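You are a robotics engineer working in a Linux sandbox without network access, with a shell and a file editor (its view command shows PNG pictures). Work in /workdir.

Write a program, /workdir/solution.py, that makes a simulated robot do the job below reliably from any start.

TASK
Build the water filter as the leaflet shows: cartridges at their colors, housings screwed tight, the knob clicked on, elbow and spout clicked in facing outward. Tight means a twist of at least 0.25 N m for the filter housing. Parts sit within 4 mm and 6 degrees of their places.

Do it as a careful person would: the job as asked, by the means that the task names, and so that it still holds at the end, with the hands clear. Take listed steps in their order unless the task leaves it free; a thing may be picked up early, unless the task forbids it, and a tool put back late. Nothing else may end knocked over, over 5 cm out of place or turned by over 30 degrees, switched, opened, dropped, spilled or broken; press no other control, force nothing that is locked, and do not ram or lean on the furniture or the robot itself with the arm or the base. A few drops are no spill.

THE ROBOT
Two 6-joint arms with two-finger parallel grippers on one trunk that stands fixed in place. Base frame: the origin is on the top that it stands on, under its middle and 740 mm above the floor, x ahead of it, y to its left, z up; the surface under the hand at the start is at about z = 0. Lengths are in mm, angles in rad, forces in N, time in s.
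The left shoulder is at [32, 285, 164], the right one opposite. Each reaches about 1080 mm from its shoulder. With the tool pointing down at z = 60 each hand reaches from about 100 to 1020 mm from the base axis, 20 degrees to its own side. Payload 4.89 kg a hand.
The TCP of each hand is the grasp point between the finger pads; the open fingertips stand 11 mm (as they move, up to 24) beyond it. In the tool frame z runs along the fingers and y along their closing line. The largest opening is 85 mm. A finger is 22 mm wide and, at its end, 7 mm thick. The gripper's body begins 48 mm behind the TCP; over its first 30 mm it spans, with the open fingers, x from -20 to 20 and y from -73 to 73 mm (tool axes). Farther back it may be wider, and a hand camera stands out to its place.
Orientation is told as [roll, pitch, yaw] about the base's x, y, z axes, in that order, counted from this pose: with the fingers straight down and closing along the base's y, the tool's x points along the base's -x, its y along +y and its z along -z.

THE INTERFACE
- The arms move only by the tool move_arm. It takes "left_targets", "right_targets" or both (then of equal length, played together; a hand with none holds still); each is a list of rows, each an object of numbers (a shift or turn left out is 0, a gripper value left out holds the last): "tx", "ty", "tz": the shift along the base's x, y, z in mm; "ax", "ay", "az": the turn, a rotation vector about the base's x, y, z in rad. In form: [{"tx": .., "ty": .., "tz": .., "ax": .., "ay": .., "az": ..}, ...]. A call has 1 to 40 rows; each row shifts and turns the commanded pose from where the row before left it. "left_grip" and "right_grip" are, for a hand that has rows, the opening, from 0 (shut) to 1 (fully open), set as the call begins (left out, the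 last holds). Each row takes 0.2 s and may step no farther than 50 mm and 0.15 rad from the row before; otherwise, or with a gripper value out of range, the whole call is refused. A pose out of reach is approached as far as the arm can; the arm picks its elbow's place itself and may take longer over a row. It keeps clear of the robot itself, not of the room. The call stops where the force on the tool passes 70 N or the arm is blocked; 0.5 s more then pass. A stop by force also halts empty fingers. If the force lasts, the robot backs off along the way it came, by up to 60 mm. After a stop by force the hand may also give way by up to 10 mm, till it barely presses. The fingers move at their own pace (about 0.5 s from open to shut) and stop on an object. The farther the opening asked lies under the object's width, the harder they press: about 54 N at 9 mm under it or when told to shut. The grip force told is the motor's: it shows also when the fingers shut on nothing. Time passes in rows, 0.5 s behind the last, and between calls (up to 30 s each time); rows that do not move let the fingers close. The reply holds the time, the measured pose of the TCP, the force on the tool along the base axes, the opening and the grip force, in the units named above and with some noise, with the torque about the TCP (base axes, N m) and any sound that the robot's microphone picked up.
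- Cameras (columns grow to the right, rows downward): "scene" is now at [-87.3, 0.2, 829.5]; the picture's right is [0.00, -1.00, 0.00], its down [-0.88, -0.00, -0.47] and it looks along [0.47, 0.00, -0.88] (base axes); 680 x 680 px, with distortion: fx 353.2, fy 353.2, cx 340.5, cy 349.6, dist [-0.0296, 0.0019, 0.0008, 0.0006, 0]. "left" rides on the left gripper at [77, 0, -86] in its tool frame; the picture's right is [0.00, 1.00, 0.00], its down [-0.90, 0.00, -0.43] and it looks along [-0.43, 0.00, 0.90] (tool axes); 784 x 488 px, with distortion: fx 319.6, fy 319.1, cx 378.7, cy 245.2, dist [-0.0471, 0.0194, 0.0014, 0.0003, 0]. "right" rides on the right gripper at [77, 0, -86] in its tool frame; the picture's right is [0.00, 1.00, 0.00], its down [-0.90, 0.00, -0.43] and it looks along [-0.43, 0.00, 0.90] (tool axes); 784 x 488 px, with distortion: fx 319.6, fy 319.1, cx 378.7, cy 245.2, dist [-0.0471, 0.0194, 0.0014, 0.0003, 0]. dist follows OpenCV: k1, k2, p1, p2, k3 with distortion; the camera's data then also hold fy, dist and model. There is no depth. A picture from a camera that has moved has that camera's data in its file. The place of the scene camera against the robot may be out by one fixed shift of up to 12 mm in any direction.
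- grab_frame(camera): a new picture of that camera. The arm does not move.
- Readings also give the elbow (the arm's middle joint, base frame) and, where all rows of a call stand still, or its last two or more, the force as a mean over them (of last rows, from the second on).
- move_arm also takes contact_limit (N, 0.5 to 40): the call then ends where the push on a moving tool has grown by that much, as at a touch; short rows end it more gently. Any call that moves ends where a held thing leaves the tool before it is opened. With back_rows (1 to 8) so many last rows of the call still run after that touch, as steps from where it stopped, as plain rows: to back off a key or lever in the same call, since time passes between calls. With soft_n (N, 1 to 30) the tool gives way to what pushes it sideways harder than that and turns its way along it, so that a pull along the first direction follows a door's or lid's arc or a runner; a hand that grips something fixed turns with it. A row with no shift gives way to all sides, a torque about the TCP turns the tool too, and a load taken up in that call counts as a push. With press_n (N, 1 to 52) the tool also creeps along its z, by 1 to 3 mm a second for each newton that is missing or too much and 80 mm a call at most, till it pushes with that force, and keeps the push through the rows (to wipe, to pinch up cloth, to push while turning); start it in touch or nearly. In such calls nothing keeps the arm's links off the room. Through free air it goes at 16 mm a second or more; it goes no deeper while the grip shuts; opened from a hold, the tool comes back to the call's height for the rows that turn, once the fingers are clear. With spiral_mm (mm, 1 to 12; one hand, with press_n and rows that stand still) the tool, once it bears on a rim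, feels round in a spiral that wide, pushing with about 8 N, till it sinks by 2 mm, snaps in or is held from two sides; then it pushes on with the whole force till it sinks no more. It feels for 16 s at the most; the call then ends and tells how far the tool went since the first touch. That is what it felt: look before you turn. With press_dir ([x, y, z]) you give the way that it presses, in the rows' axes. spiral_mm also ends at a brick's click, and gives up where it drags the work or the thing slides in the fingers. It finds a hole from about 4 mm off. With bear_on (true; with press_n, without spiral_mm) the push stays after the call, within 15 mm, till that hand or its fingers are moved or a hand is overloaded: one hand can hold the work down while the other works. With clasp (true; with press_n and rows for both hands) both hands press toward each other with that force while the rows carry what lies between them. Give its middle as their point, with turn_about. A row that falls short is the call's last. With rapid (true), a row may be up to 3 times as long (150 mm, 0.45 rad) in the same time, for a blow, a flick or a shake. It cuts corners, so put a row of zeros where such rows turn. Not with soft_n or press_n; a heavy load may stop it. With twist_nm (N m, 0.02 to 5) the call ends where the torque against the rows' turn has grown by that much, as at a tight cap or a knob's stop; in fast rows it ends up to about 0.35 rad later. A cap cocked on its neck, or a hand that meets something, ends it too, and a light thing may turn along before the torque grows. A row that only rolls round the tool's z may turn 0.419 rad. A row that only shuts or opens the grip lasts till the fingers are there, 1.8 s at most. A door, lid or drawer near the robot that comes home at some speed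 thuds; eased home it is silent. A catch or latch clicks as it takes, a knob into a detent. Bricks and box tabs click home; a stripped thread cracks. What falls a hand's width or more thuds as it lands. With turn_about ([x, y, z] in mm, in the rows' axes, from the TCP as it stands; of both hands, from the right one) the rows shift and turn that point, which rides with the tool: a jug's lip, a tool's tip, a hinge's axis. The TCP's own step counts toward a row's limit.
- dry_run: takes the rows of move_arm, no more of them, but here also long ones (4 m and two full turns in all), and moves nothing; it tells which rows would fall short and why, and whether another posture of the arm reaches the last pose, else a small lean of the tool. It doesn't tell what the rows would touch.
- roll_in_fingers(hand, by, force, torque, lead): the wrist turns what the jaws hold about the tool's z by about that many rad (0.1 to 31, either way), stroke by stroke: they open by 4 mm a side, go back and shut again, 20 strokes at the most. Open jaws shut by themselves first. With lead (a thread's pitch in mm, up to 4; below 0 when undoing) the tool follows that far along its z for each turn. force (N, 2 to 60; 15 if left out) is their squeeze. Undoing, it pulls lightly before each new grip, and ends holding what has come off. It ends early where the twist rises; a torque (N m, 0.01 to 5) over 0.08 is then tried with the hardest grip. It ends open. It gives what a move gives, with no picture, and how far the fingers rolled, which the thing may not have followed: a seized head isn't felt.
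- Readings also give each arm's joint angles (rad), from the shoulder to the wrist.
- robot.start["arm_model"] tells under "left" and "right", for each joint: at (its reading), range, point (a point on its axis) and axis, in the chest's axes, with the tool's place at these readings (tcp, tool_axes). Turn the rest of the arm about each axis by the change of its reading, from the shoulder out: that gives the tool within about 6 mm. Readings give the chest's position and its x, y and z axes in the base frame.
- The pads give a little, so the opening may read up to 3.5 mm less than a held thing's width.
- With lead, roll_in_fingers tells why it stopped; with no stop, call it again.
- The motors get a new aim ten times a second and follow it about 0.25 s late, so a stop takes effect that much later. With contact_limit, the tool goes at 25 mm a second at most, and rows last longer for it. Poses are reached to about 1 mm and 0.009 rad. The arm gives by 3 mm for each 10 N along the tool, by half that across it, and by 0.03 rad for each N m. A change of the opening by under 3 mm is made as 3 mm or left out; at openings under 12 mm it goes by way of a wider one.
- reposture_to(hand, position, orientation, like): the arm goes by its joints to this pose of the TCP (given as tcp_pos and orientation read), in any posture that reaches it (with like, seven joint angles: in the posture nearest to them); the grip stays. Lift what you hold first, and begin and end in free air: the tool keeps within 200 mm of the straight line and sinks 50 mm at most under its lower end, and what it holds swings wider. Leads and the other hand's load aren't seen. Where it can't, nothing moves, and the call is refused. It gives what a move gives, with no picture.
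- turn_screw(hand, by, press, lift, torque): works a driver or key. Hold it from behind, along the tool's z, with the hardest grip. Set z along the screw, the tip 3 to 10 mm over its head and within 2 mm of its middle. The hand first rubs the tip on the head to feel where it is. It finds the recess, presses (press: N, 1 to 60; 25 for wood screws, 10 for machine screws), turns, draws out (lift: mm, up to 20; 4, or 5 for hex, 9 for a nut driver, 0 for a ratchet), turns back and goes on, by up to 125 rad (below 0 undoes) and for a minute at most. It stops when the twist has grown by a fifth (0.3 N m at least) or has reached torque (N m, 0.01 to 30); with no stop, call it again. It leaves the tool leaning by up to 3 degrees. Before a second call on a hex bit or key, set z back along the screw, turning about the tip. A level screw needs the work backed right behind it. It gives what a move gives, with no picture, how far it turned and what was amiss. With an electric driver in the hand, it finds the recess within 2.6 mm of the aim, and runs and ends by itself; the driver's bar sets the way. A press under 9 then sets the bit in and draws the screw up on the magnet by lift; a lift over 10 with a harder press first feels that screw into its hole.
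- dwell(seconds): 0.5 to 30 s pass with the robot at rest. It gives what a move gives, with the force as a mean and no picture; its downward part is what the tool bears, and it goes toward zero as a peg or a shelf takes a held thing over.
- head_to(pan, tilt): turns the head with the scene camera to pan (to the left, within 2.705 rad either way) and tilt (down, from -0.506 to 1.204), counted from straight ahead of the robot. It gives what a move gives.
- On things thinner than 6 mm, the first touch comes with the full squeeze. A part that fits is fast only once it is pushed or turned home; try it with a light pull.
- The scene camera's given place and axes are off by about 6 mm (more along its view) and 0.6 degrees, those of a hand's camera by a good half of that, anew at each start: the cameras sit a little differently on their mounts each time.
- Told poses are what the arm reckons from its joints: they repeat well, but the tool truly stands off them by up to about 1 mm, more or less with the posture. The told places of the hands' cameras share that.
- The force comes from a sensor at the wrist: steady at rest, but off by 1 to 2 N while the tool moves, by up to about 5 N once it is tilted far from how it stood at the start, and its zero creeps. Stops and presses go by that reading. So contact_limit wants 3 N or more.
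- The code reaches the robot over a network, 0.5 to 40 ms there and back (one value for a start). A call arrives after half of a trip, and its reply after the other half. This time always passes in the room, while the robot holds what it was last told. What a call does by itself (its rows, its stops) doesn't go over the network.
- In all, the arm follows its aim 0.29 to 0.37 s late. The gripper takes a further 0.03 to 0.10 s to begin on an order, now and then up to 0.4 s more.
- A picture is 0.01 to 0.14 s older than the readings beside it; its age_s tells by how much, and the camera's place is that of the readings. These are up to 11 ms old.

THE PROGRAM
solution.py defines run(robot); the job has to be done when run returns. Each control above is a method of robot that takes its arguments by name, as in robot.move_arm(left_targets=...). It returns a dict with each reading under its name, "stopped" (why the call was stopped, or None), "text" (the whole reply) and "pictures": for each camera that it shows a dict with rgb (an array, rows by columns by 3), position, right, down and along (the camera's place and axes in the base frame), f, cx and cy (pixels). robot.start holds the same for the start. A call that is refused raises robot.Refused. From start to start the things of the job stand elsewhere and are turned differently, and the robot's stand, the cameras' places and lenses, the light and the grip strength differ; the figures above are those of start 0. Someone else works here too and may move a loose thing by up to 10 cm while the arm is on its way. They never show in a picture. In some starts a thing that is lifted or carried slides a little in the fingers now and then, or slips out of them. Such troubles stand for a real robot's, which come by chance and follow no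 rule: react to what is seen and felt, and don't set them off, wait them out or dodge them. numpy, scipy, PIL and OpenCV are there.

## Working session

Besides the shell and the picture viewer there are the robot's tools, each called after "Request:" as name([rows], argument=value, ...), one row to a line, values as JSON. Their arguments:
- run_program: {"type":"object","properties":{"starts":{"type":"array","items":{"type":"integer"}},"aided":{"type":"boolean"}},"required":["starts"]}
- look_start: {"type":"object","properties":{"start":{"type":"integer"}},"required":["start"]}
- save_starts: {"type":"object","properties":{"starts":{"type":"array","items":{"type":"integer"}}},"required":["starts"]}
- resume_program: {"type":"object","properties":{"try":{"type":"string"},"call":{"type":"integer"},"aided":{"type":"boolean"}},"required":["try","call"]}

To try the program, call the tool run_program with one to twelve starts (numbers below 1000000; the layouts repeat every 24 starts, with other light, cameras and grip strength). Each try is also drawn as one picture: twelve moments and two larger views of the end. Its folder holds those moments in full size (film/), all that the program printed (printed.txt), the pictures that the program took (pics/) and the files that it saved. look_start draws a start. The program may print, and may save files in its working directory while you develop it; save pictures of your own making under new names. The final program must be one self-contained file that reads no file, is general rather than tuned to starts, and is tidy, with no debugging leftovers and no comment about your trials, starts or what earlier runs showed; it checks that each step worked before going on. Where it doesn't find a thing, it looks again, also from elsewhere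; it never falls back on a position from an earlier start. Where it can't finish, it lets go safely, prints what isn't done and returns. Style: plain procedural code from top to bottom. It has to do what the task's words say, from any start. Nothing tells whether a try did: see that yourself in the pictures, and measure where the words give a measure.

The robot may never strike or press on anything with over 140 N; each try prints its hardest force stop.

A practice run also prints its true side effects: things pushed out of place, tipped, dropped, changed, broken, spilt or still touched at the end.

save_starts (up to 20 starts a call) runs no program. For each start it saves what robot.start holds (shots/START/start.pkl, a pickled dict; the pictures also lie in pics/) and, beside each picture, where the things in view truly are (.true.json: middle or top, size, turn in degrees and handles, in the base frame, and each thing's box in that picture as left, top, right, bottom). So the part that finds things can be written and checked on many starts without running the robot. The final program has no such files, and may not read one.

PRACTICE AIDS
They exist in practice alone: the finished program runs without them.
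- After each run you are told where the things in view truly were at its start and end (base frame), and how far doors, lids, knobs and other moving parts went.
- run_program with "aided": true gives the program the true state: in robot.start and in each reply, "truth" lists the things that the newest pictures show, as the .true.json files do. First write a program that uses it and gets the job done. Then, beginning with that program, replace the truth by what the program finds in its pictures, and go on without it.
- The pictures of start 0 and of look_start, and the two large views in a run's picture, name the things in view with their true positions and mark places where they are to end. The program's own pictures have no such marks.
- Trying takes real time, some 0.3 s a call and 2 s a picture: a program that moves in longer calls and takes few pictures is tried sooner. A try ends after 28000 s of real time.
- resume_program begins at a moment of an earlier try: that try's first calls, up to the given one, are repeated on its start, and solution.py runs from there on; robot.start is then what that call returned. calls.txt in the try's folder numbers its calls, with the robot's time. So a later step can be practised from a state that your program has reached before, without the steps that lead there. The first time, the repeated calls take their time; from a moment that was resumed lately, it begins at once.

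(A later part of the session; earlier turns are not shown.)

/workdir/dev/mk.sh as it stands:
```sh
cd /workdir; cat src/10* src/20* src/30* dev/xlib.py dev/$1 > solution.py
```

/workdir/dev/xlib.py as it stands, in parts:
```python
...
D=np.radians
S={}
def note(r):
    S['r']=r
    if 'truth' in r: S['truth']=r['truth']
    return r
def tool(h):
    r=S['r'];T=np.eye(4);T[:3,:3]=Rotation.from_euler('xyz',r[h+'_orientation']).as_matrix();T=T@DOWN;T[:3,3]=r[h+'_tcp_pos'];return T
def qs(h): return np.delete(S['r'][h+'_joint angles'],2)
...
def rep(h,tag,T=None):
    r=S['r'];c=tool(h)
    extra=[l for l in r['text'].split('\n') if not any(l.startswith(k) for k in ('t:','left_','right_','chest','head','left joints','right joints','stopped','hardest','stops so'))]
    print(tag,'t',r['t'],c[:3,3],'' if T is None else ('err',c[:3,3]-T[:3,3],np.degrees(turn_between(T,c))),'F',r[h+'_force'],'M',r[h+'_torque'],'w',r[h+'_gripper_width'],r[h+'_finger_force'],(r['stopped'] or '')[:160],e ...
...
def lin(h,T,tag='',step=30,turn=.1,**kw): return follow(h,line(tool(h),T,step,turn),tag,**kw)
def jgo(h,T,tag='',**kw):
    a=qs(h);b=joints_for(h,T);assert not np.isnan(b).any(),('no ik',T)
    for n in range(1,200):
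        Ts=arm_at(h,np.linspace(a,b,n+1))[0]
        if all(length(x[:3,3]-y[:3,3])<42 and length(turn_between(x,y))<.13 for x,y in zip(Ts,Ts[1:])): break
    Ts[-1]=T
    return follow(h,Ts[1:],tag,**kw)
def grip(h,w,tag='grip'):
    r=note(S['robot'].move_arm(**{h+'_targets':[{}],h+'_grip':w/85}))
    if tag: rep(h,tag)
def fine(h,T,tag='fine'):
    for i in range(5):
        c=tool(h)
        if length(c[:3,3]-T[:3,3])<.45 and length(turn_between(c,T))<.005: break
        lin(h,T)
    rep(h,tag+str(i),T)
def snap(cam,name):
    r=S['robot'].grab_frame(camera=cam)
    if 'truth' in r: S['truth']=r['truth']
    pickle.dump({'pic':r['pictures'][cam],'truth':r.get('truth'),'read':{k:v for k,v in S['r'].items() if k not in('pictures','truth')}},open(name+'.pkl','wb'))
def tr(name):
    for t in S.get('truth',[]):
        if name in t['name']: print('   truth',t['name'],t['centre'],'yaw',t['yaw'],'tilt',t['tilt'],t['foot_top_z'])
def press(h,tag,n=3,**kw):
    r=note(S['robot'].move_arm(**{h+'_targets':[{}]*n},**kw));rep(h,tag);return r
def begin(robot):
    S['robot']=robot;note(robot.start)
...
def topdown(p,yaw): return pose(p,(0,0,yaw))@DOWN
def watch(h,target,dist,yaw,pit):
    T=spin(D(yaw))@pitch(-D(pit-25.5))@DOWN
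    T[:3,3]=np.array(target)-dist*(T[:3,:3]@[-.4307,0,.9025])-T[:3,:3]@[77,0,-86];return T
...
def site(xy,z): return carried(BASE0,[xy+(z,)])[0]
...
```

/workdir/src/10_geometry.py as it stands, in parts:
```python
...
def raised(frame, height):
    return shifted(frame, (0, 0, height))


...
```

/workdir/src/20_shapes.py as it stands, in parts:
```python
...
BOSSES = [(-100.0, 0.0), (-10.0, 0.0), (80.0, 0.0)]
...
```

```bash
cd /workdir; grep -v "272.0, 393\|604.0, 307" runs/021_start0/printed.txt | cut -c1-250
```

```text
0 [1.11 0.14 1.8  1.94 1.57 1.11]
45 [1.11 0.14 1.8  1.94 1.57 1.89]
90 [1.11 0.14 1.8  1.94 1.57 2.68]
135 [ 1.11  0.14  1.8   1.94  1.57 -2.82]
180 [ 1.11  0.14  1.8   1.94  1.57 -2.03]
225 [ 1.11  0.14  1.8   1.94  1.57 -1.25]
270 [ 1.11  0.14  1.8   1.94  1.57 -0.46]
315 [1.11 0.14 1.8  1.94 1.57 0.32]
(np.float64(0.04177693108559444), 150)
over t 211.3 [ 175.2 -110.3  230. ] ('err', array([-0.18, -0.12,  0.  ]), array([ 0.01, -0.33, -0.11])) F [1.2, -0.9, -0.1] M [0.14, 0.19, -0.01] w 70.4 0.1  
at t 212.5 [ 175.2 -110.2  155.9] ('err', array([-0.18, -0.02, -0.1 ]), array([-0.04,  0.16,  0.  ])) F [0.7, -0.1, 0.4] M [0.01, 0.1, 0.0] w 70.4 0.1  
fine0 t 212.5 [ 175.2 -110.2  155.9] ('err', array([-0.18, -0.02, -0.1 ]), array([-0.04,  0.16,  0.  ])) F [0.7, -0.1, 0.4] M [0.01, 0.1, 0.0] w 70.4 0.1  
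grip t 213.5 [ 175.3 -110.   155.9]  F [0.8, -0.5, 0.4] M [0.09, 0.08, -0.01] w 54.0 25.9  
still t 214.8 [ 175.3 -110.   155.9]  F [0.2, -0.2, 0.8] M [0.04, 0.02, 0.01] w 54.0 26.6  
[ 1.11  0.19  1.87  2.06  1.57 -2.56] [0.349, -5.585]
turn0 t 216.0 [ 175.3 -110.1  155.6]  F [3.5, 4.2, 4.2] M [-0.02, 0.14, 0.04] w 54.0 26.2  ['left hand out of reach, approached as far as the arm can: row 3 (row 3: joint 6 at its end (1 is at the shoulder); short by 0.0 mm and 0.087 rad)']
-3.063
   truth water filter base [177.0, -10.0, 33.0] yaw 89.0 tilt 0 [0.0, 65.0]
   truth filter housing [175.0, -110.0, 101.0] yaw -29.0 tilt 0 [44.0, 158.0]
turn1 t 216.8 [ 175.3 -110.1  155.6]  F [3.5, 4.3, 4.1] M [-0.03, 0.14, 0.05] w 54.0 26.1  ['left hand out of reach, approached as far as the arm can: row 1 (row 1: joint 6 at its end (1 is at the shoulder); short by 0.0 mm and 0.192 rad)']
-3.063
   truth water filter base [177.0, -10.0, 33.0] yaw 89.0 tilt 0 [0.0, 65.0]
   truth filter housing [175.0, -110.0, 101.0] yaw -29.0 tilt 0 [44.0, 158.0]
turn2 t 217.7 [ 175.3 -110.1  155.6]  F [3.6, 4.0, 3.7] M [0.0, 0.14, 0.04] w 54.0 26.2  ['left hand out of reach, approached as far as the arm can: row 1 (row 1: joint 6 at its end (1 is at the shoulder); short by 0.0 mm and 0.192 rad)']
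-3.063
   truth water filter base [177.0, -10.0, 33.0] yaw 89.0 tilt 0 [0.0, 65.0]
   truth filter housing [175.0, -110.0, 101.0] yaw -29.0 tilt 0 [44.0, 158.0]
turn3 t 218.6 [ 175.3 -110.1  155.6]  F [3.7, 4.1, 4.0] M [0.0, 0.15, 0.03] w 54.0 25.9  ['left hand out of reach, approached as far as the arm can: row 1 (row 1: joint 6 at its end (1 is at the shoulder); short by 0.0 mm and 0.192 rad)']
-3.063
   truth water filter base [177.0, -10.0, 33.0] yaw 89.0 tilt 0 [0.0, 65.0]
   truth filter housing [175.0, -110.0, 101.0] yaw -29.0 tilt 0 [44.0, 158.0]
turn4 t 219.4 [ 175.3 -110.1  155.6]  F [3.6, 4.3, 4.0] M [-0.03, 0.13, 0.03] w 54.0 26.3  ['left hand out of reach, approached as far as the arm can: row 1 (row 1: joint 6 at its end (1 is at the shoulder); short by 0.0 mm and 0.192 rad)']
-3.063
   truth water filter base [177.0, -10.0, 33.0] yaw 89.0 tilt 0 [0.0, 65.0]
   truth filter housing [175.0, -110.0, 101.0] yaw -29.0 tilt 0 [44.0, 158.0]
turn5 t 220.3 [ 175.3 -110.1  155.6]  F [3.6, 4.0, 4.3] M [0.03, 0.15, 0.04] w 54.0 25.8  ['left hand out of reach, approached as far as the arm can: row 1 (row 1: joint 6 at its end (1 is at the shoulder); short by 0.0 mm and 0.192 rad)']
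-3.063
   truth water filter base [177.0, -10.0, 33.0] yaw 89.0 tilt 0 [0.0, 65.0]
   truth filter housing [175.0, -110.0, 101.0] yaw -29.0 tilt 0 [44.0, 158.0]
t: 220.3
left_tcp_pos: [175.3, -110.1, 155.6]
left_orientation: [0.002, -0.002, 2.112]
left_force: [3.6, 4.0, 4.3]
left_torque: [0.03, 0.15, 0.04]
left_gripper_width: 54.0
left_finger_force: 25.8
left_joint angles: [1.107, 0.188, 0.0, 1.869, 2.056, 1.569, -3.063]
left_elbow: [88.9, 345.0, 580.9]
left hand out of reach, approached as far as the arm can: row 1 (row 1: joint 6 at its end (1 is at the shoulder); short by 0.0 mm and 0.192 rad)
right_tcp_pos: [420.3, -329.4, 300.4]
right_orientation: [-0.002, -0.002, 0.0]
right_force: [-0.4, -0.6, -1.2]
right_torque: [0.09, -0.06, 0.0]
right_gripper_width: 12.8
right_finger_force: 0.2
right_joint angles: [-0.12, -0.349, 0.0, 1.974, 1.627, 1.573, -0.12]
right_elbow: [-82.9, -396.0, 564.1]
left joints allow a turn about the tool's z of: [0.0, -6.109]
chest position: [0.1, 0.2, 164.1]
chest axes: [[1.0, 0.0, 0.0], [0.0, 1.0, 0.0], [0.0, 0.0, 1.0]]
head pan, tilt: [0.002, 1.082]
hardest press of base, trunk or arm so far: 69 N
stops so far: 1
```

```bash
cd /workdir; cat > dev/x3.py <<'EOF'
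def run(robot):
    begin(robot);h='left'
    at=site(BOSSES[0],0)
    y=D(100)
    jgo(h,topdown(at+[0,0,230],y),'over',grip=70)
    lin(h,topdown(at+[0,0,156],y),'at');fine(h,topdown(at+[0,0,156],y))
    for k in range(4):
        grip(h,46);press(h,'still');print(qs(h),S['r']["left joints allow a turn about the tool's z of"])
        for i in range(7):
            r=note(robot.move_arm(left_targets=[{'az':-.2}]*4,press_n=6,twist_nm=.15));rep(h,'turn%d'%i);print(qs(h)[5])
            if r['stopped']:break
        snap('scene','s');tr('base');tr('housing')
        if r['stopped']:break
        grip(h,70)
        r=note(robot.move_arm(left_targets=[{'az':.4}]*14));rep(h,'back')
    print(r['text'])
EOF
sh dev/mk.sh x3.py
```

```text
(no output)
```

Request:
resume_program(try="020_start0", call=192, aided=true)

```text
start 0: the program ran to its end; ended at 270 s after 44 calls; force stops 0; side effects: wf housing0 is still touched; picture: runs/022_start0/film.png
truly, at the start (base frame, mm): water filter base middle [177.0, -10.0, 33.0], turned 89.0 degrees; seal ring middle [281.0, -266.0, 15.0], turned -80.0 degrees; white filter cartridge middle [358.0, 122.0, 45.0], turned 51.0 degrees; seal ring middle [296.0, -349.0, 15.0], turned -80.0 degrees; black filter cartridge middle [404.0, 474.0, 45.0], turned -133.0 degrees; seal ring middle [311.0, -432.0, 15.0], turned -80.0 degrees; green filter cartridge middle [172.0, 278.0, 45.0], turned 60.0 degrees; filter housing middle [364.0, 258.0, 28.0], turned 39.0 degrees; filter housing middle [272.0, 393.0, 28.0], turned 173.0 degrees; filter housing middle [604.0, 307.0, 28.0], turned -35.0 degrees; inlet elbow middle [432.0, -217.0, 9.0], turned -32.0 degrees; flow knob middle [354.0, -124.0,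 11.0], turned -126.0 degrees; filter spout middle [533.0, -439.0, 10.0], turned -20.0 degrees; water filter leaflet middle [594.0, 10.0, 133.0], turned -87.0 degrees; spout holder middle [457.0, -389.0, 11.0], turned -79.0 degrees
truly, at the end (base frame, mm): water filter base middle [176.0, -10.0, 33.0], turned 89.0 degrees; seal ring middle [300.0, -349.0, 15.0], turned -79.0 degrees; black filter cartridge middle [177.0, -21.0, 95.0], turned 136.0 degrees; seal ring middle [179.0, 70.0, 33.0], turned -87.0 degrees; green filter cartridge middle [190.0, 285.0, 45.0], turned 47.0 degrees; filter housing middle [175.0, -110.0, 92.0], turned -2.0 degrees; filter housing middle [272.0, 393.0, 28.0], turned 173.0 degrees; filter housing middle [604.0, 307.0, 28.0], turned -35.0 degrees; inlet elbow middle [173.0, -181.0, 55.0], turned 87.0 degrees; flow knob middle [354.0, -124.0, 11.0], turned -126.0 degrees; filter spout middle [533.0, -439.0, 10.0], turned -20.0 degrees; spout holder middle [457.0, -389.0, 11.0], turned -79.0 degrees; seal rest middle [300.0, -349.0, 6.0], turned -79.0 degrees; water filter leaflet middle [594.0, 10.0, 133.0], turned -87.0 degrees
.3  
-1.948
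turn6 t 257.6 [ 174.9 -110.4  144.2]  F [-1.6, 2.2, 6.5] M [0.0, 0.04, 0.03] w 53.2 35.8  
-2.747
   truth water filter base [177.0, -10.0, 33.0] yaw 89.0 tilt 0 [0.0, 65.0]
   truth filter housing [175.0, -110.0, 93.0] yaw 118.0 tilt 0 [36.0, 150.0]
   truth filter housing [272.0, 393.0, 28.0] yaw 173.0 tilt 91 [-1.0, 56.0]
   truth filter housing [604.0, 307.0, 28.0] yaw -35.0 tilt 91 [-1.0, 56.0]
grip t 259.1 [ 174.9 -110.4  144.2]  F [0.3, -0.1, 0.7] M [0.02, 0.05, 0.0] w 70.4 0.0  
back t 262.5 [ 175.  -110.7  142.1]  F [0.7, -0.2, 0.9] M [0.03, 0.11, -0.01] w 70.4 0.0  
grip t 264.2 [ 174.8 -110.7  142.5]  F [1.6, -1.5, -0.1] M [0.12, -0.14, 0.04] w 53.6 32.4  
still t 265.4 [ 174.8 -110.8  142.5]  F [-1.1, 0.9, 2.6] M [0.03, 0.24, -0.03] w 53.6 32.4  
[1.11 0.2  1.89 2.09 1.57 2.85] [5.76, -0.175]
turn0 t 266.8 [ 174.6 -110.7  142.1]  F [-3.2, 1.6, 5.0] M [0.06, 0.12, 0.04] w 53.6 31.9  
2.056
turn1 t 268.3 [ 174.2 -110.1  141.7]  F [-3.5, 1.4, 5.6] M [0.05, -0.01, 0.05] w 53.6 32.7  
1.25
turn2 t 269.7 [ 174.7 -110.1  141.3]  F [3.0, -2.6, -0.1] M [-0.16, 0.05, -0.2] w 53.2 33.1 stopped in row 4 (left hand): the torque grew by the amount asked; the commanded pose is now the measured one 
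0.688
   truth water filter base [176.0, -10.0, 33.0] yaw 89.0 tilt 0 [0.0, 65.0]
   truth filter housing [175.0, -110.0, 92.0] yaw -2.0 tilt 0 [35.0, 149.0]
   truth filter housing [272.0, 393.0, 28.0] yaw 173.0 tilt 91 [-1.0, 56.0]
   truth filter housing [604.0, 307.0, 28.0] yaw -35.0 tilt 91 [-1.0, 56.0]
t: 269.7
left_tcp_pos: [174.7, -110.1, 141.3]
left_orientation: [0.0, 0.0, -0.419]
left_force: [3.0, -2.6, -0.1]
left_torque: [-0.16, 0.05, -0.2]
left_gripper_width: 53.2
left_finger_force: 33.1
left_joint angles: [1.108, 0.206, 0.0, 1.892, 2.096, 1.571, 0.688]
left_elbow: [91.9, 339.1, 580.0]
right_tcp_pos: [420.3, -329.4, 300.3]
right_orientation: [-0.002, -0.002, 0.0]
right_force: [-0.7, -0.4, -1.1]
right_torque: [0.06, -0.1, -0.01]
right_gripper_width: 12.8
right_finger_force: 0.0
right_joint angles: [-0.12, -0.349, 0.0, 1.974, 1.627, 1.573, -0.12]
right_elbow: [-82.9, -396.0, 564.1]
left joints allow a turn about the tool's z of: [3.665, -2.269]
chest position: [0.1, 0.2, 164.1]
chest axes: [[1.0, 0.0, 0.0], [0.0, 1.0, 0.0], [0.0, 0.0, 1.0]]
head pan, tilt: [0.002, 1.082]
hardest press of base, trunk or arm so far: 69 N
stops so far: 1
stopped in row 4 (left hand): the torque grew by the amount asked; the commanded pose is now the measured one
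```

```bash
cd /workdir; grep -v "272.0, 393\|604.0, 307\|^left_\|^right_" runs/022_start0/printed.txt | cut -c1-250
```

```text
over t 208.4 [ 175.  -110.2  229.8] ('err', array([-0.38, -0.02, -0.2 ]), array([-0.28, -0.05, -0.08])) F [0.6, 0.0, -0.6] M [0.01, 0.08, -0.01] w 70.4 0.1  
at t 209.7 [ 175.2 -110.3  155.9] ('err', array([-0.18, -0.12, -0.1 ]), array([-0.13,  0.09, -0.19])) F [0.2, -0.4, 0.8] M [0.04, 0.03, 0.0] w 70.4 0.1  
fine0 t 209.7 [ 175.2 -110.3  155.9] ('err', array([-0.18, -0.12, -0.1 ]), array([-0.13,  0.09, -0.19])) F [0.2, -0.4, 0.8] M [0.04, 0.03, 0.0] w 70.4 0.1  
grip t 211.3 [ 175.1 -110.3  156.4]  F [0.8, -0.4, 1.0] M [0.06, 0.11, 0.02] w 53.2 31.7  
still t 212.5 [ 175.1 -110.3  156.4]  F [0.4, -0.5, 1.1] M [0.07, 0.06, 0.03] w 53.2 32.4  
[1.11 0.19 1.87 2.06 1.57 2.85] [5.76, -0.175]
turn0 t 214.0 [ 174.9 -110.3  156. ]  F [0.1, 1.6, 5.7] M [-0.02, 0.11, 0.04] w 53.2 32.0  
2.051
turn1 t 215.4 [ 174.7 -110.1  155.6]  F [-0.1, 1.5, 6.0] M [0.02, 0.06, 0.04] w 53.2 32.0  
1.248
turn2 t 216.8 [ 174.9 -110.   155.3]  F [0.4, 1.4, 5.1] M [0.03, 0.12, 0.05] w 53.2 32.0  
0.454
turn3 t 218.3 [ 175.1 -109.9  154.9]  F [0.2, 0.5, 5.1] M [0.13, 0.1, 0.03] w 53.2 32.3  
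-0.351
turn4 t 219.7 [ 175.3 -110.1  154.4]  F [0.2, 0.6, 5.5] M [0.07, 0.1, 0.06] w 53.2 32.3  
-1.147
turn5 t 221.1 [ 175.4 -110.4  154.1]  F [-0.4, 0.2, 5.2] M [0.11, 0.02, 0.04] w 53.2 31.9  
-1.948
turn6 t 222.5 [ 175.4 -110.4  153.5]  F [0.4, 0.3, 5.5] M [0.08, 0.16, 0.06] w 53.2 32.5  
-2.745
   truth water filter base [177.0, -10.0, 33.0] yaw 89.0 tilt 0 [0.0, 65.0]
   truth filter housing [175.0, -110.0, 98.0] yaw 39.0 tilt 0 [41.0, 155.0]
grip t 224.0 [ 175.4 -110.4  153.4]  F [0.6, -0.1, 0.4] M [0.02, 0.1, 0.01] w 70.4 0.2  
back t 227.5 [ 175.3 -110.4  151.2]  F [0.8, -0.4, 1.1] M [0.05, 0.14, 0.0] w 70.4 0.1  
grip t 229.1 [ 174.9 -110.5  151.4]  F [0.6, -0.3, 0.8] M [0.05, 0.12, 0.0] w 54.0 31.8  
still t 230.3 [ 174.9 -110.5  151.4]  F [0.6, 0.5, 0.6] M [-0.07, 0.11, -0.01] w 54.0 32.1  
[1.11 0.2  1.87 2.06 1.57 2.85] [5.76, -0.175]
turn0 t 231.8 [ 174.4 -110.6  151.2]  F [-0.1, 1.6, 7.8] M [0.06, 0.17, 0.03] w 54.0 32.7  
2.053
turn1 t 233.2 [ 174.3 -110.3  150.9]  F [0.0, 0.0, 5.2] M [0.11, 0.14, 0.05] w 54.0 32.6  
1.255
turn2 t 234.6 [ 174.6 -109.9  150.4]  F [-0.9, 0.3, 5.4] M [0.06, -0.04, 0.04] w 54.0 32.3  
0.457
turn3 t 236.1 [ 174.8 -109.7  150. ]  F [-0.3, 0.0, 5.2] M [0.13, 0.01, 0.02] w 54.0 32.6  
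-0.351
turn4 t 237.5 [ 174.9 -109.9  149.6]  F [0.0, -0.1, 4.9] M [0.11, 0.04, 0.05] w 54.0 32.0  
-1.15
turn5 t 238.9 [ 175.1 -110.1  149.2]  F [0.1, -0.1, 5.8] M [0.11, 0.11, 0.05] w 54.0 32.5  
-1.95
turn6 t 240.3 [ 175.1 -110.5  148.7]  F [-0.5, -0.1, 6.2] M [0.11, 0.0, 0.06] w 54.0 32.7  
-2.751
   truth water filter base [177.0, -10.0, 33.0] yaw 89.0 tilt 0 [0.0, 65.0]
   truth filter housing [175.0, -110.0, 96.0] yaw 78.0 tilt 0 [39.0, 153.0]
grip t 241.8 [ 175.1 -110.4  148.7]  F [0.0, -0.4, 1.2] M [0.05, 0.01, 0.02] w 70.0 0.1  
back t 245.3 [ 174.9 -110.5  146.4]  F [1.0, -0.4, 1.3] M [0.05, 0.16, 0.0] w 70.0 0.0  
grip t 246.3 [ 174.7 -110.5  146.8]  F [-1.2, -0.2, 2.1] M [0.03, 0.04, 0.01] w 53.2 35.4  
still t 247.5 [ 174.7 -110.5  146.8]  F [-0.9, -0.3, 1.9] M [0.03, 0.11, 0.01] w 53.2 35.0  
[1.11 0.2  1.88 2.08 1.57 2.85] [5.76, -0.175]
turn0 t 248.9 [ 174.5 -110.5  146.4]  F [-3.3, 1.0, 5.6] M [0.02, 0.35, 0.05] w 53.2 35.3  
2.056
turn1 t 250.4 [ 174.5 -110.4  146. ]  F [-4.2, 0.5, 5.5] M [0.11, 0.05, 0.05] w 53.2 35.3  
1.258
turn2 t 251.8 [ 174.6 -110.   145.8]  F [-3.9, 1.1, 5.2] M [0.1, 0.09, 0.02] w 53.2 35.5  
0.459
turn3 t 253.3 [ 174.7 -109.9  145.4]  F [-3.6, 2.5, 5.5] M [-0.03, -0.16, 0.05] w 53.2 35.5  
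-0.344
turn4 t 254.8 [ 174.8 -109.8  145. ]  F [-1.2, 1.1, 3.8] M [0.0, -0.12, 0.06] w 53.2 35.0  
-1.148
turn5 t 256.2 [ 174.8 -110.   144.6]  F [-1.8, 3.0, 4.4] M [-0.56, -0.15, 0.03] w 53.2 35.3  
-1.948
turn6 t 257.6 [ 174.9 -110.4  144.2]  F [-1.6, 2.2, 6.5] M [0.0, 0.04, 0.03] w 53.2 35.8  
-2.747
   truth water filter base [177.0, -10.0, 33.0] yaw 89.0 tilt 0 [0.0, 65.0]
   truth filter housing [175.0, -110.0, 93.0] yaw 118.0 tilt 0 [36.0, 150.0]
grip t 259.1 [ 174.9 -110.4  144.2]  F [0.3, -0.1, 0.7] M [0.02, 0.05, 0.0] w 70.4 0.0  
back t 262.5 [ 175.  -110.7  142.1]  F [0.7, -0.2, 0.9] M [0.03, 0.11, -0.01] w 70.4 0.0  
grip t 264.2 [ 174.8 -110.7  142.5]  F [1.6, -1.5, -0.1] M [0.12, -0.14, 0.04] w 53.6 32.4  
still t 265.4 [ 174.8 -110.8  142.5]  F [-1.1, 0.9, 2.6] M [0.03, 0.24, -0.03] w 53.6 32.4  
[1.11 0.2  1.89 2.09 1.57 2.85] [5.76, -0.175]
turn0 t 266.8 [ 174.6 -110.7  142.1]  F [-3.2, 1.6, 5.0] M [0.06, 0.12, 0.04] w 53.6 31.9  
2.056
turn1 t 268.3 [ 174.2 -110.1  141.7]  F [-3.5, 1.4, 5.6] M [0.05, -0.01, 0.05] w 53.6 32.7  
1.25
turn2 t 269.7 [ 174.7 -110.1  141.3]  F [3.0, -2.6, -0.1] M [-0.16, 0.05, -0.2] w 53.2 33.1 stopped in row 4 (left hand): the torque grew by the amount asked; the commanded pose is now the measured one 
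0.688
   truth water filter base [176.0, -10.0, 33.0] yaw 89.0 tilt 0 [0.0, 65.0]
   truth filter housing [175.0, -110.0, 92.0] yaw -2.0 tilt 0 [35.0, 149.0]
t: 269.7
left joints allow a turn about the tool's z of: [3.665, -2.269]
chest position: [0.1, 0.2, 164.1]
chest axes: [[1.0, 0.0, 0.0], [0.0, 1.0, 0.0], [0.0, 0.0, 1.0]]
head pan, tilt: [0.002, 1.082]
hardest press of base, trunk or arm so far: 69 N
stops so far: 1
stopped in row 4 (left hand): the torque grew by the amount asked; the commanded pose is now the measured one
```

```bash
cd /workdir; tail -6 runs/022_start0/calls.txt; cat > dev/x3.py <<'EOF'
def run(robot):
    begin(robot);h='left'
    grip(h,40)
    press(h,'p',press_n=20)
    for i in range(60):
        r=note(robot.move_arm(left_targets=[{'az':-.06},{},{}],press_n=20));rep(h,'turn %.3f'%qs(h)[5])
        if i%6==5: snap('scene','s');tr('base');tr('housing')
        if r['stopped'] or 'heard' in r['text']:break
    print(r['text'])
EOF
sh dev/mk.sh x3.py
```

```text
231 264.2 s move_arm
232 265.4 s move_arm
233 266.8 s move_arm
234 268.3 s move_arm
235 269.7 s move_arm
236 269.7 s grab_frame
```

Request:
resume_program(try="022_start0", call=234, aided=true)

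```text
start 0: the program ran to its end; ended at 345 s after 72 calls; force stops 0; side effects: wf housing0 is still touched; picture: runs/023_start0/film.png
truly, at the start (base frame, mm): water filter base middle [177.0, -10.0, 33.0], turned 89.0 degrees; seal ring middle [281.0, -266.0, 15.0], turned -80.0 degrees; white filter cartridge middle [358.0, 122.0, 45.0], turned 51.0 degrees; seal ring middle [296.0, -349.0, 15.0], turned -80.0 degrees; black filter cartridge middle [404.0, 474.0, 45.0], turned -133.0 degrees; seal ring middle [311.0, -432.0, 15.0], turned -80.0 degrees; green filter cartridge middle [172.0, 278.0, 45.0], turned 60.0 degrees; filter housing middle [364.0, 258.0, 28.0], turned 39.0 degrees; filter housing middle [272.0, 393.0, 28.0], turned 173.0 degrees; filter housing middle [604.0, 307.0, 28.0], turned -35.0 degrees; inlet elbow middle [432.0, -217.0, 9.0], turned -32.0 degrees; flow knob middle [354.0, -124.0, 11.0], turned -126.0 degrees; filter spout middle [533.0, -439.0, 10.0], turned -20.0 degrees; water filter leaflet middle [594.0, 10.0, 133.0], turned -87.0 degrees; spout holder middle [457.0, -389.0, 11.0], turned -79.0 degrees
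truly, at the end (base frame, mm): water filter base middle [202.0, -14.0, 33.0], turned 77.0 degrees; white filter cartridge middle [179.0, -112.0, 95.0], turned -51.0 degrees; seal ring middle [300.0, -349.0, 15.0], turned -79.0 degrees; black filter cartridge middle [200.0, -24.0, 95.0], turned 124.0 degrees; seal ring middle [221.0, 63.0, 33.0], turned -99.0 degrees; green filter cartridge middle [190.0, 285.0, 45.0], turned 47.0 degrees; filter housing middle [178.0, -111.0, 92.0], turned -26.0 degrees; filter housing middle [272.0, 393.0, 28.0], turned 173.0 degrees; filter housing middle [604.0, 307.0, 28.0], turned -35.0 degrees; inlet elbow middle [162.0, -180.0, 55.0], turned 75.0 degrees; flow knob middle [354.0, -124.0, 11.0], turned -126.0 degrees; filter spout middle [533.0, -439.0, 10.0], turned -20.0 degrees; seal rest middle [300.0, -349.0, 6.0], turned -79.0 degrees; spout holder middle [457.0, -389.0, 11.0], turned -79.0 degrees; water filter leaflet middle [594.0, 10.0, 133.0], turned -87.0 degrees
7.8]  F [3.8, 4.0, 19.8] M [2.26, 0.58, 0.67] w 53.6 52.7  
turn -1.838 t 334.7 [ 176.9 -109.8  117.8]  F [4.6, -0.4, 14.3] M [0.39, 0.15, 1.01] w 53.6 52.8  
turn -1.911 t 336.0 [ 176.8 -109.8  117.8]  F [4.6, 3.6, 16.7] M [-0.55, 0.16, 0.56] w 53.6 53.5  
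turn -1.969 t 337.2 [ 177.6 -109.8  117.3]  F [5.1, 9.8, 17.6] M [-1.81, -0.15, 0.79] w 53.6 53.3  
   truth water filter base [196.0, -11.0, 33.0] yaw 80.0 tilt 0 [0.0, 65.0]
   truth filter housing [178.0, -110.0, 92.0] yaw -23.0 tilt 0 [35.0, 149.0]
   truth filter housing [272.0, 393.0, 28.0] yaw 173.0 tilt 91 [-1.0, 56.0]
   truth filter housing [604.0, 307.0, 28.0] yaw -35.0 tilt 91 [-1.0, 56.0]
turn -2.035 t 338.5 [ 177.6 -109.9  117.6]  F [4.1, -0.1, 20.7] M [1.2, 0.32, 0.76] w 53.6 52.8  
turn -2.091 t 339.7 [ 177.5 -110.3  117.8]  F [3.1, 0.9, 26.4] M [2.73, 0.42, 0.82] w 53.2 53.0  
turn -2.154 t 340.9 [ 177.3 -110.5  117.8]  F [5.3, 7.3, 21.5] M [0.18, 0.22, 0.72] w 52.8 53.1  
turn -2.206 t 342.1 [ 177.3 -110.5  117.8]  F [2.7, -0.1, 21.0] M [1.95, 0.0, 1.08] w 53.2 52.4  
turn -2.271 t 343.4 [ 177.9 -110.9  118.3]  F [8.9, 3.7, 15.3] M [-2.25, 0.53, 0.32] w 52.8 53.1  
turn -2.323 t 344.6 [ 178.2 -111.3  118.2]  F [7.0, 2.8, 22.0] M [0.26, 0.04, 1.14] w 52.8 53.1  
   truth water filter base [201.0, -14.0, 33.0] yaw 77.0 tilt 0 [0.0, 65.0]
   truth filter housing [178.0, -111.0, 92.0] yaw -26.0 tilt 0 [35.0, 149.0]
   truth filter housing [272.0, 393.0, 28.0] yaw 173.0 tilt 91 [-1.0, 56.0]
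   truth filter housing [604.0, 307.0, 28.0] yaw -35.0 tilt 91 [-1.0, 56.0]
t: 344.6
left_tcp_pos: [178.2, -111.3, 118.2]
left_orientation: [0.009, 0.004, 2.859]
left_force: [7.0, 2.8, 22.0]
left_mean force: [6.95, 2.64, 19.53]
left_torque: [0.26, 0.04, 1.14]
left_gripper_width: 52.8
left_finger_force: 53.1
left_joint angles: [1.101, 0.236, 0.0, 1.925, 2.169, 1.567, -2.323]
left_elbow: [99.1, 327.9, 577.0]
right_tcp_pos: [420.3, -329.4, 300.4]
right_orientation: [-0.002, -0.002, 0.0]
right_force: [-0.5, -0.3, -1.5]
right_mean force: [-0.5, -0.36, -1.5]
right_torque: [0.04, -0.06, 0.0]
right_gripper_width: 12.8
right_finger_force: 0.1
right_joint angles: [-0.12, -0.349, 0.0, 1.974, 1.627, 1.573, -0.12]
right_elbow: [-82.9, -394.9, 563.9]
left joints allow a turn about the tool's z of: [0.698, -5.411]
chest position: [0.1, 0.2, 164.1]
chest axes: [[1.0, 0.0, 0.0001], [0.0, 1.0, -0.0001], [-0.0001, 0.0001, 1.0]]
head pan, tilt: [0.002, 1.082]
hardest press of base, trunk or arm so far: 69 N
stops so far: 1
```

```bash
cd /workdir; grep -v "272.0, 393\|604.0, 307\|^left_\|^right_" runs/023_start0/printed.txt | cut -c1-200
```

```text
grip t 269.1 [ 174.2 -110.3  141.6]  F [-3.6, 1.3, 5.7] M [0.01, 0.01, -0.03] w 53.6 52.8  
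p t 270.3 [ 174.3 -110.3  141.6]  F [-4.0, 4.9, 18.3] M [-0.18, 0.16, 0.0] w 53.6 52.6  
turn 1.192 t 271.6 [ 174.3 -110.3  141.6]  F [-5.7, 5.7, 22.4] M [0.44, 0.16, 0.03] w 53.6 52.5  
turn 1.126 t 272.8 [ 174.3 -110.3  141.5]  F [-4.8, 4.5, 19.8] M [0.49, 0.19, 0.03] w 53.6 52.8  
turn 1.072 t 274.0 [ 174.3 -110.3  141.5]  F [-4.2, 3.1, 19.5] M [0.37, 0.15, 0.01] w 53.6 53.0  
turn 1.012 t 275.2 [ 174.3 -110.2  141.4]  F [-4.5, 3.9, 19.5] M [0.23, 0.15, 0.03] w 53.6 52.8  
turn 0.955 t 276.5 [ 174.3 -110.2  141.4]  F [-5.2, 4.2, 18.0] M [0.05, 0.04, 0.02] w 53.6 52.5  
turn 0.894 t 277.7 [ 174.3 -110.2  141.4]  F [-5.5, 4.0, 18.8] M [0.18, -0.07, 0.04] w 53.6 53.1  
   truth water filter base [177.0, -10.0, 33.0] yaw 89.0 tilt 0 [0.0, 65.0]
   truth filter housing [175.0, -110.0, 92.0] yaw 5.0 tilt 0 [35.0, 149.0]
turn 0.831 t 279.0 [ 174.4 -110.2  141.3]  F [-5.2, 4.9, 20.5] M [0.1, 0.04, 0.01] w 53.6 52.9  
turn 0.775 t 280.2 [ 174.4 -110.2  141.3]  F [-4.4, 2.7, 19.9] M [0.38, 0.06, 0.08] w 53.6 53.0  
turn 0.724 t 281.4 [ 174.4 -110.2  141.2]  F [-4.6, 1.8, 18.8] M [0.38, -0.01, 0.43] w 53.6 52.8  
turn 0.679 t 282.6 [ 174.6 -110.3  141.1]  F [-5.3, 4.2, 19.7] M [-0.03, 0.06, 0.87] w 53.6 53.3  
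turn 0.621 t 283.9 [ 175.  -110.4  140.5]  F [-2.0, 3.5, 20.2] M [0.18, 0.09, 0.97] w 53.2 53.6  
turn 0.559 t 285.1 [ 175.2 -110.7  139.7]  F [-2.0, 4.7, 20.1] M [0.04, 0.24, 0.98] w 53.6 54.2  
   truth water filter base [177.0, -10.0, 33.0] yaw 89.0 tilt 0 [0.0, 65.0]
   truth filter housing [175.0, -110.0, 92.0] yaw -7.0 tilt 0 [35.0, 149.0]
turn 0.503 t 286.4 [ 175.7 -110.9  139.2]  F [1.1, 1.0, 18.8] M [-0.06, 0.26, 1.07] w 53.6 54.1  
turn 0.436 t 287.6 [ 175.8 -111.   138.3]  F [0.4, 0.3, 18.6] M [0.11, -0.03, 0.95] w 53.6 53.6  
turn 0.374 t 288.8 [ 175.7 -111.2  137.5]  F [0.6, -0.1, 17.5] M [0.18, 0.02, 0.82] w 53.6 53.8  
turn 0.305 t 290.1 [ 175.6 -111.3  136.7]  F [-1.5, 1.0, 20.0] M [0.11, 0.16, 0.62] w 53.2 53.8  
turn 0.241 t 291.3 [ 175.7 -111.1  135.9]  F [-2.4, 2.1, 22.1] M [0.2, 0.01, 0.69] w 53.2 51.2  
turn 0.201 t 292.5 [ 175.7 -111.1  135.6]  F [-2.7, 0.4, 20.9] M [0.35, -0.09, 0.96] w 52.8 51.3  
   truth water filter base [177.0, -10.0, 33.0] yaw 89.0 tilt 0 [0.0, 65.0]
   truth filter housing [175.0, -110.0, 92.0] yaw -8.0 tilt 0 [35.0, 149.0]
turn 0.154 t 293.8 [ 175.6 -111.8  135.4]  F [-2.5, -0.4, 19.6] M [-0.09, 0.12, 1.52] w 52.8 50.2  
turn 0.105 t 295.0 [ 175.5 -111.7  135.1]  F [-0.7, -3.6, 18.1] M [0.1, -0.07, 1.73] w 52.8 51.1  
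turn 0.026 t 296.2 [ 175.2 -111.5  134.4]  F [-1.8, 0.4, 18.6] M [0.0, 0.22, 1.15] w 53.2 53.2  
turn -0.038 t 297.5 [ 175.4 -111.7  133.1]  F [-2.4, -3.9, 17.9] M [0.17, 0.03, 1.03] w 53.6 53.4  
turn -0.103 t 298.7 [ 175.1 -111.6  132.4]  F [-3.0, -2.9, 17.2] M [0.05, 0.09, 0.89] w 53.6 53.5  
turn -0.168 t 299.9 [ 175.  -111.5  131.8]  F [-2.7, -0.1, 20.0] M [0.14, -0.21, 0.79] w 53.6 53.6  
   truth water filter base [177.0, -10.0, 33.0] yaw 89.0 tilt 0 [0.0, 65.0]
   truth filter housing [175.0, -110.0, 92.0] yaw -10.0 tilt 0 [35.0, 149.0]
turn -0.227 t 301.2 [ 175.1 -112.1  131.2]  F [-1.9, -3.7, 19.6] M [0.12, 0.05, 0.78] w 53.2 53.1  
turn -0.284 t 302.4 [ 175.1 -111.7  130.6]  F [-2.8, -2.6, 18.5] M [0.08, 0.04, 0.8] w 53.2 52.1  
turn -0.349 t 303.7 [ 174.9 -111.3  129.2]  F [-2.1, -0.7, 17.2] M [0.08, -0.05, 0.64] w 53.6 53.3  
turn -0.393 t 304.9 [ 174.7 -112.2  128.8]  F [-3.2, -4.9, 20.3] M [0.25, 0.18, 1.22] w 53.6 52.7  
turn -0.457 t 306.1 [ 174.6 -111.7  128.3]  F [-2.2, -0.5, 19.7] M [0.08, 0.11, 1.13] w 52.8 51.1  
turn -0.515 t 307.4 [ 174.4 -111.7  127.6]  F [-2.4, -0.1, 20.7] M [0.08, 0.09, 1.27] w 52.8 51.6  
   truth water filter base [177.0, -10.0, 33.0] yaw 89.0 tilt 0 [0.0, 65.0]
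   truth filter housing [175.0, -110.0, 92.0] yaw -11.0 tilt 0 [35.0, 149.0]
turn -0.578 t 308.6 [ 174.4 -111.5  126.7]  F [-5.4, -3.4, 16.7] M [0.01, -0.03, 1.13] w 53.2 53.0  
turn -0.641 t 309.9 [ 174.4 -111.7  126. ]  F [-5.8, -0.6, 18.6] M [0.08, 0.1, 0.93] w 53.6 53.2  
turn -0.707 t 311.1 [ 174.3 -111.4  125.1]  F [-5.0, 0.5, 18.9] M [0.07, 0.14, 0.73] w 53.2 53.1  
turn -0.777 t 312.3 [ 174.2 -111.6  124.1]  F [-5.8, 0.2, 18.6] M [0.11, 0.04, 0.54] w 53.2 51.4  
turn -0.841 t 313.5 [ 174.  -111.6  123.3]  F [-4.9, 0.2, 18.8] M [0.14, 0.1, 0.25] w 52.4 48.4  
turn -0.895 t 314.8 [ 174.2 -111.5  122.8]  F [-6.2, 0.8, 20.5] M [0.25, 0.01, 0.41] w 52.0 45.0  
   truth water filter base [177.0, -10.0, 33.0] yaw 89.0 tilt 0 [0.0, 65.0]
   truth filter housing [175.0, -110.0, 92.0] yaw -11.0 tilt 0 [35.0, 149.0]
turn -0.930 t 316.0 [ 174.  -111.6  122.3]  F [-6.4, 0.7, 19.4] M [0.12, -0.01, 1.08] w 51.6 45.7  
turn -0.988 t 317.3 [ 174.1 -111.6  121.3]  F [-6.0, 0.9, 20.0] M [0.08, 0.07, 1.32] w 52.8 48.8  
turn -1.049 t 318.5 [ 173.6 -111.8  120.5]  F [-6.7, -0.6, 17.9] M [0.2, 0.15, 1.31] w 53.2 51.6  
turn -1.110 t 319.7 [ 174.1 -111.   119.7]  F [-6.1, 1.0, 20.1] M [-0.01, -0.04, 1.33] w 53.6 53.6  
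turn -1.173 t 320.9 [ 173.8 -111.   119. ]  F [-7.1, 0.8, 18.0] M [0.02, -0.1, 1.22] w 53.6 53.1  
turn -1.251 t 322.2 [ 174.1 -110.5  118.3]  F [-2.5, 0.6, 16.2] M [-0.13, 0.45, 0.68] w 53.6 53.3  
   truth water filter base [177.0, -10.0, 33.0] yaw 89.0 tilt 0 [0.0, 65.0]
   truth filter housing [175.0, -110.0, 92.0] yaw -12.0 tilt 0 [35.0, 149.0]
turn -1.285 t 323.4 [ 174.2 -110.5  118.2]  F [-8.1, 4.0, 21.5] M [-0.4, -0.26, 1.46] w 53.6 53.1  
turn -1.351 t 324.7 [ 174.4 -110.2  117.9]  F [-5.5, 5.0, 22.4] M [0.54, -0.11, 1.09] w 53.6 53.3  
turn -1.433 t 325.9 [ 174.4 -110.1  118.1]  F [-3.2, 6.2, 19.4] M [-0.06, -0.01, 0.78] w 52.8 52.2  
turn -1.494 t 327.1 [ 174.7 -110.   118.1]  F [0.9, -0.7, 12.4] M [-0.04, 0.07, 0.76] w 52.4 52.6  
turn -1.546 t 328.4 [ 175.4 -109.6  118. ]  F [-0.9, 3.3, 24.0] M [2.28, 1.35, 0.9] w 52.4 52.6  
turn -1.613 t 329.6 [ 175.9 -109.5  118. ]  F [-1.0, 15.9, 23.7] M [-1.06, 0.05, 0.75] w 52.8 53.0  
   truth water filter base [186.0, -10.0, 33.0] yaw 85.0 tilt 0 [0.0, 65.0]
   truth filter housing [176.0, -109.0, 92.0] yaw -17.0 tilt 0 [35.0, 149.0]
turn -1.674 t 331.1 [ 176.2 -109.6  117.9]  F [3.9, 1.6, 12.7] M [0.58, 0.18, 0.59] w 53.2 52.5  
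turn -1.740 t 332.3 [ 176.  -109.5  117.8]  F [-0.8, 12.6, 23.0] M [1.08, 0.41, 0.46] w 53.2 53.0  
turn -1.794 t 333.5 [ 177.1 -109.7  117.8]  F [3.8, 4.0, 19.8] M [2.26, 0.58, 0.67] w 53.6 52.7  
turn -1.838 t 334.7 [ 176.9 -109.8  117.8]  F [4.6, -0.4, 14.3] M [0.39, 0.15, 1.01] w 53.6 52.8  
turn -1.911 t 336.0 [ 176.8 -109.8  117.8]  F [4.6, 3.6, 16.7] M [-0.55, 0.16, 0.56] w 53.6 53.5  
turn -1.969 t 337.2 [ 177.6 -109.8  117.3]  F [5.1, 9.8, 17.6] M [-1.81, -0.15, 0.79] w 53.6 53.3  
   truth water filter base [196.0, -11.0, 33.0] yaw 80.0 tilt 0 [0.0, 65.0]
   truth filter housing [178.0, -110.0, 92.0] yaw -23.0 tilt 0 [35.0, 149.0]
turn -2.035 t 338.5 [ 177.6 -109.9  117.6]  F [4.1, -0.1, 20.7] M [1.2, 0.32, 0.76] w 53.6 52.8  
turn -2.091 t 339.7 [ 177.5 -110.3  117.8]  F [3.1, 0.9, 26.4] M [2.73, 0.42, 0.82] w 53.2 53.0  
turn -2.154 t 340.9 [ 177.3 -110.5  117.8]  F [5.3, 7.3, 21.5] M [0.18, 0.22, 0.72] w 52.8 53.1  
turn -2.206 t 342.1 [ 177.3 -110.5  117.8]  F [2.7, -0.1, 21.0] M [1.95, 0.0, 1.08] w 53.2 52.4  
turn -2.271 t 343.4 [ 177.9 -110.9  118.3]  F [8.9, 3.7, 15.3] M [-2.25, 0.53, 0.32] w 52.8 53.1  
turn -2.323 t 344.6 [ 178.2 -111.3  118.2]  F [7.0, 2.8, 22.0] M [0.26, 0.04, 1.14] w 52.8 53.1  
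   truth water filter base [201.0, -14.0, 33.0] yaw 77.0 tilt 0 [0.0, 65.0]
   truth filter housing [178.0, -111.0, 92.0] yaw -26.0 tilt 0 [35.0, 149.0]
t: 344.6
left joints allow a turn about the tool's z of: [0.698, -5.411]
chest position: [0.1, 0.2, 164.1]
chest axes: [[1.0, 0.0, 0.0001], [0.0, 1.0, -0.0001], [-0.0001, 0.0001, 1.0]]
head pan, tilt: [0.002, 1.082]
hardest press of base, trunk or arm so far: 69 N
stops so far: 1
```

```bash
cd /workdir
cat > dev/x3.py <<'EOF'
def run(robot):
    begin(robot);h='left'
    r=note(robot.move_arm(left_targets=[{'az':-.1}]*12,press_n=12,twist_nm=.15));rep(h,'fast %.3f'%qs(h)[5])
    snap('scene','s');tr('housing')
    for i in range(20):
        r=note(robot.move_arm(left_targets=[{'az':-.02},{},{}],press_n=12));rep(h,'turn %.3f'%qs(h)[5])
        if r['left_torque'][2]>.45:break
    snap('scene','s');tr('housing');tr('base')
    grip(h,70);note(robot.dwell(seconds=3));snap('scene','s');tr('housing')
    grip(h,46)
    for i in range(12):
        r=note(robot.move_arm(left_targets=[{'az':.015},{},{}],press_n=12));rep(h,'undo %.3f'%qs(h)[5])
    snap('scene','s');tr('housing');tr('base')
    grip(h,70)
    lin(h,raised(tool(h),120),'up')
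    jgo(h,topdown((350,300,300),0),'park')
    h='right'
    jgo(h,watch(h,(354.5,-123.9,12),150,20,0),'w',grip=85);snap(h,'knob0')
    jgo(h,watch(h,(354.5,-123.9,12),150,20,30),'w');snap(h,'knob1');tr('knob')
EOF
sh dev/mk.sh x3.py
```

```text
(no output)
```

Request:
resume_program(try="022_start0", call=234, aided=true)

```text
start 0: the program ran to its end; ended at 307 s after 30 calls; force stops 0; side effects: none; picture: runs/024_start0/film.png
truly, at the start (base frame, mm): water filter base middle [177.0, -10.0, 33.0], turned 89.0 degrees; seal ring middle [281.0, -266.0, 15.0], turned -80.0 degrees; white filter cartridge middle [358.0, 122.0, 45.0], turned 51.0 degrees; seal ring middle [296.0, -349.0, 15.0], turned -80.0 degrees; black filter cartridge middle [404.0, 474.0, 45.0], turned -133.0 degrees; seal ring middle [311.0, -432.0, 15.0], turned -80.0 degrees; green filter cartridge middle [172.0, 278.0, 45.0], turned 60.0 degrees; filter housing middle [364.0, 258.0, 28.0], turned 39.0 degrees; filter housing middle [272.0, 393.0, 28.0], turned 173.0 degrees; filter housing middle [604.0, 307.0, 28.0], turned -35.0 degrees; inlet elbow middle [432.0, -217.0, 9.0], turned -32.0 degrees; flow knob middle [354.0, -124.0, 11.0], turned -126.0 degrees; filter spout middle [533.0, -439.0, 10.0], turned -20.0 degrees; water filter leaflet middle [594.0, 10.0, 133.0], turned -87.0 degrees; spout holder middle [457.0, -389.0, 11.0], turned -79.0 degrees
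truly, at the end (base frame, mm): water filter base middle [176.0, -10.0, 33.0], turned 89.0 degrees; white filter cartridge middle [175.0, -111.0, 95.0], turned -39.0 degrees; seal ring middle [300.0, -349.0, 15.0], turned -79.0 degrees; black filter cartridge middle [177.0, -21.0, 95.0], turned 136.0 degrees; seal ring middle [179.0, 70.0, 33.0], turned -87.0 degrees; green filter cartridge middle [190.0, 285.0, 45.0], turned 47.0 degrees; filter housing middle [175.0, -110.0, 92.0], turned 4.0 degrees; filter housing middle [272.0, 393.0, 28.0], turned 173.0 degrees; filter housing middle [604.0, 307.0, 28.0], turned -35.0 degrees; inlet elbow middle [173.0, -181.0, 55.0], turned 87.0 degrees; flow knob middle [354.0, -124.0, 11.0], turned -126.0 degrees; seal rest middle [300.0, -349.0, 6.0], turned -79.0 degrees; water filter leaflet middle [594.0, 10.0, 133.0], turned -87.0 degrees; spout holder middle [457.0, -389.0, 11.0], turned -79.0 degrees
  truth filter housing [272.0, 393.0, 28.0] yaw 173.0 tilt 91 [-1.0, 56.0]
   truth filter housing [604.0, 307.0, 28.0] yaw -35.0 tilt 91 [-1.0, 56.0]
grip t 281.0 [ 174.7 -110.2  141.5]  F [1.5, -1.6, 0.4] M [-0.36, 0.24, -0.27] w 53.6 31.7  
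undo 0.688 t 282.2 [ 174.7 -110.2  141.4]  F [0.1, 2.0, 10.7] M [-0.24, 0.13, -0.17] w 53.6 32.2  
undo 0.689 t 283.4 [ 174.7 -110.2  141.3]  F [0.1, 2.9, 9.1] M [-0.4, 0.24, -0.22] w 53.6 32.4  
undo 0.703 t 284.7 [ 174.8 -110.2  141.2]  F [0.1, 0.6, 8.1] M [0.33, -0.06, -0.46] w 53.6 32.3  
undo 0.717 t 285.9 [ 174.8 -110.2  141.1]  F [0.1, 1.9, 12.8] M [0.46, 0.09, -0.33] w 53.6 32.6  
undo 0.740 t 287.1 [ 174.8 -110.2  141.1]  F [-0.6, 1.9, 10.2] M [0.0, -0.01, -0.21] w 53.6 31.9  
undo 0.757 t 288.4 [ 174.8 -110.2  141.1]  F [-0.5, 2.7, 12.2] M [0.14, 0.09, -0.1] w 53.6 32.4  
undo 0.773 t 289.6 [ 174.8 -110.2  141.1]  F [-0.4, 2.9, 13.5] M [0.29, 0.16, -0.07] w 53.6 32.4  
undo 0.789 t 290.8 [ 174.8 -110.2  141.1]  F [-1.4, 3.3, 12.6] M [0.09, -0.1, -0.08] w 53.6 32.2  
undo 0.805 t 292.1 [ 174.8 -110.2  141.1]  F [-0.7, 2.7, 11.9] M [0.13, 0.15, -0.06] w 53.6 32.2  
undo 0.822 t 293.3 [ 174.8 -110.2  141.1]  F [-0.4, 3.3, 12.4] M [0.01, 0.2, -0.04] w 53.6 31.5  
undo 0.834 t 294.5 [ 174.8 -110.2  141.1]  F [-0.4, 3.1, 12.3] M [0.12, 0.14, -0.07] w 53.6 32.0  
undo 0.848 t 295.7 [ 174.8 -110.2  141.1]  F [-0.6, 3.0, 12.6] M [0.01, 0.2, -0.07] w 53.6 31.8  
   truth filter housing [175.0, -110.0, 92.0] yaw 4.0 tilt 0 [35.0, 149.0]
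   truth filter housing [272.0, 393.0, 28.0] yaw 173.0 tilt 91 [-1.0, 56.0]
   truth filter housing [604.0, 307.0, 28.0] yaw -35.0 tilt 91 [-1.0, 56.0]
   truth water filter base [176.0, -10.0, 33.0] yaw 89.0 tilt 0 [0.0, 65.0]
grip t 297.2 [ 174.8 -110.2  141.1]  F [0.8, 0.2, 0.5] M [-0.01, 0.1, -0.02] w 70.4 0.0  
up t 298.9 [ 174.6 -109.8  256.3] ('err', array([-0.2,  0.4, -4.8]), array([0., 0., 0.])) F [0.8, 0.1, -0.2] M [-0.03, 0.11, -0.02] w 70.4 0.1  
park t 302.5 [349.4 299.6 300. ] ('err', array([-0.6, -0.4,  0. ]), array([-0.23,  0.29,  0.12])) F [-0.5, -0.5, -0.2] M [0.09, -0.07, -0.02] w 70.4 0.1  
w t 305.1 [ 385.1 -112.5   51. ] ('err', array([ 0.11,  0.3 , -0.23]), array([-0.18,  0.05, -0.04])) F [0.0, 1.2, -0.9] M [-0.13, 0.05, 0.06] w 84.8 0.1  
w t 306.8 [ 362.5 -121.6   62.8] ('err', array([ 0.03, -0.6 ,  0.6 ]), array([ 0.07, -0.19,  0.11])) F [-0.6, -1.0, -1.1] M [0.16, -0.09, 0.0] w 84.8 0.1  
   truth flow knob [354.0, -124.0, 11.0] yaw -126.0 tilt 0 [0.0, 22.0]
```

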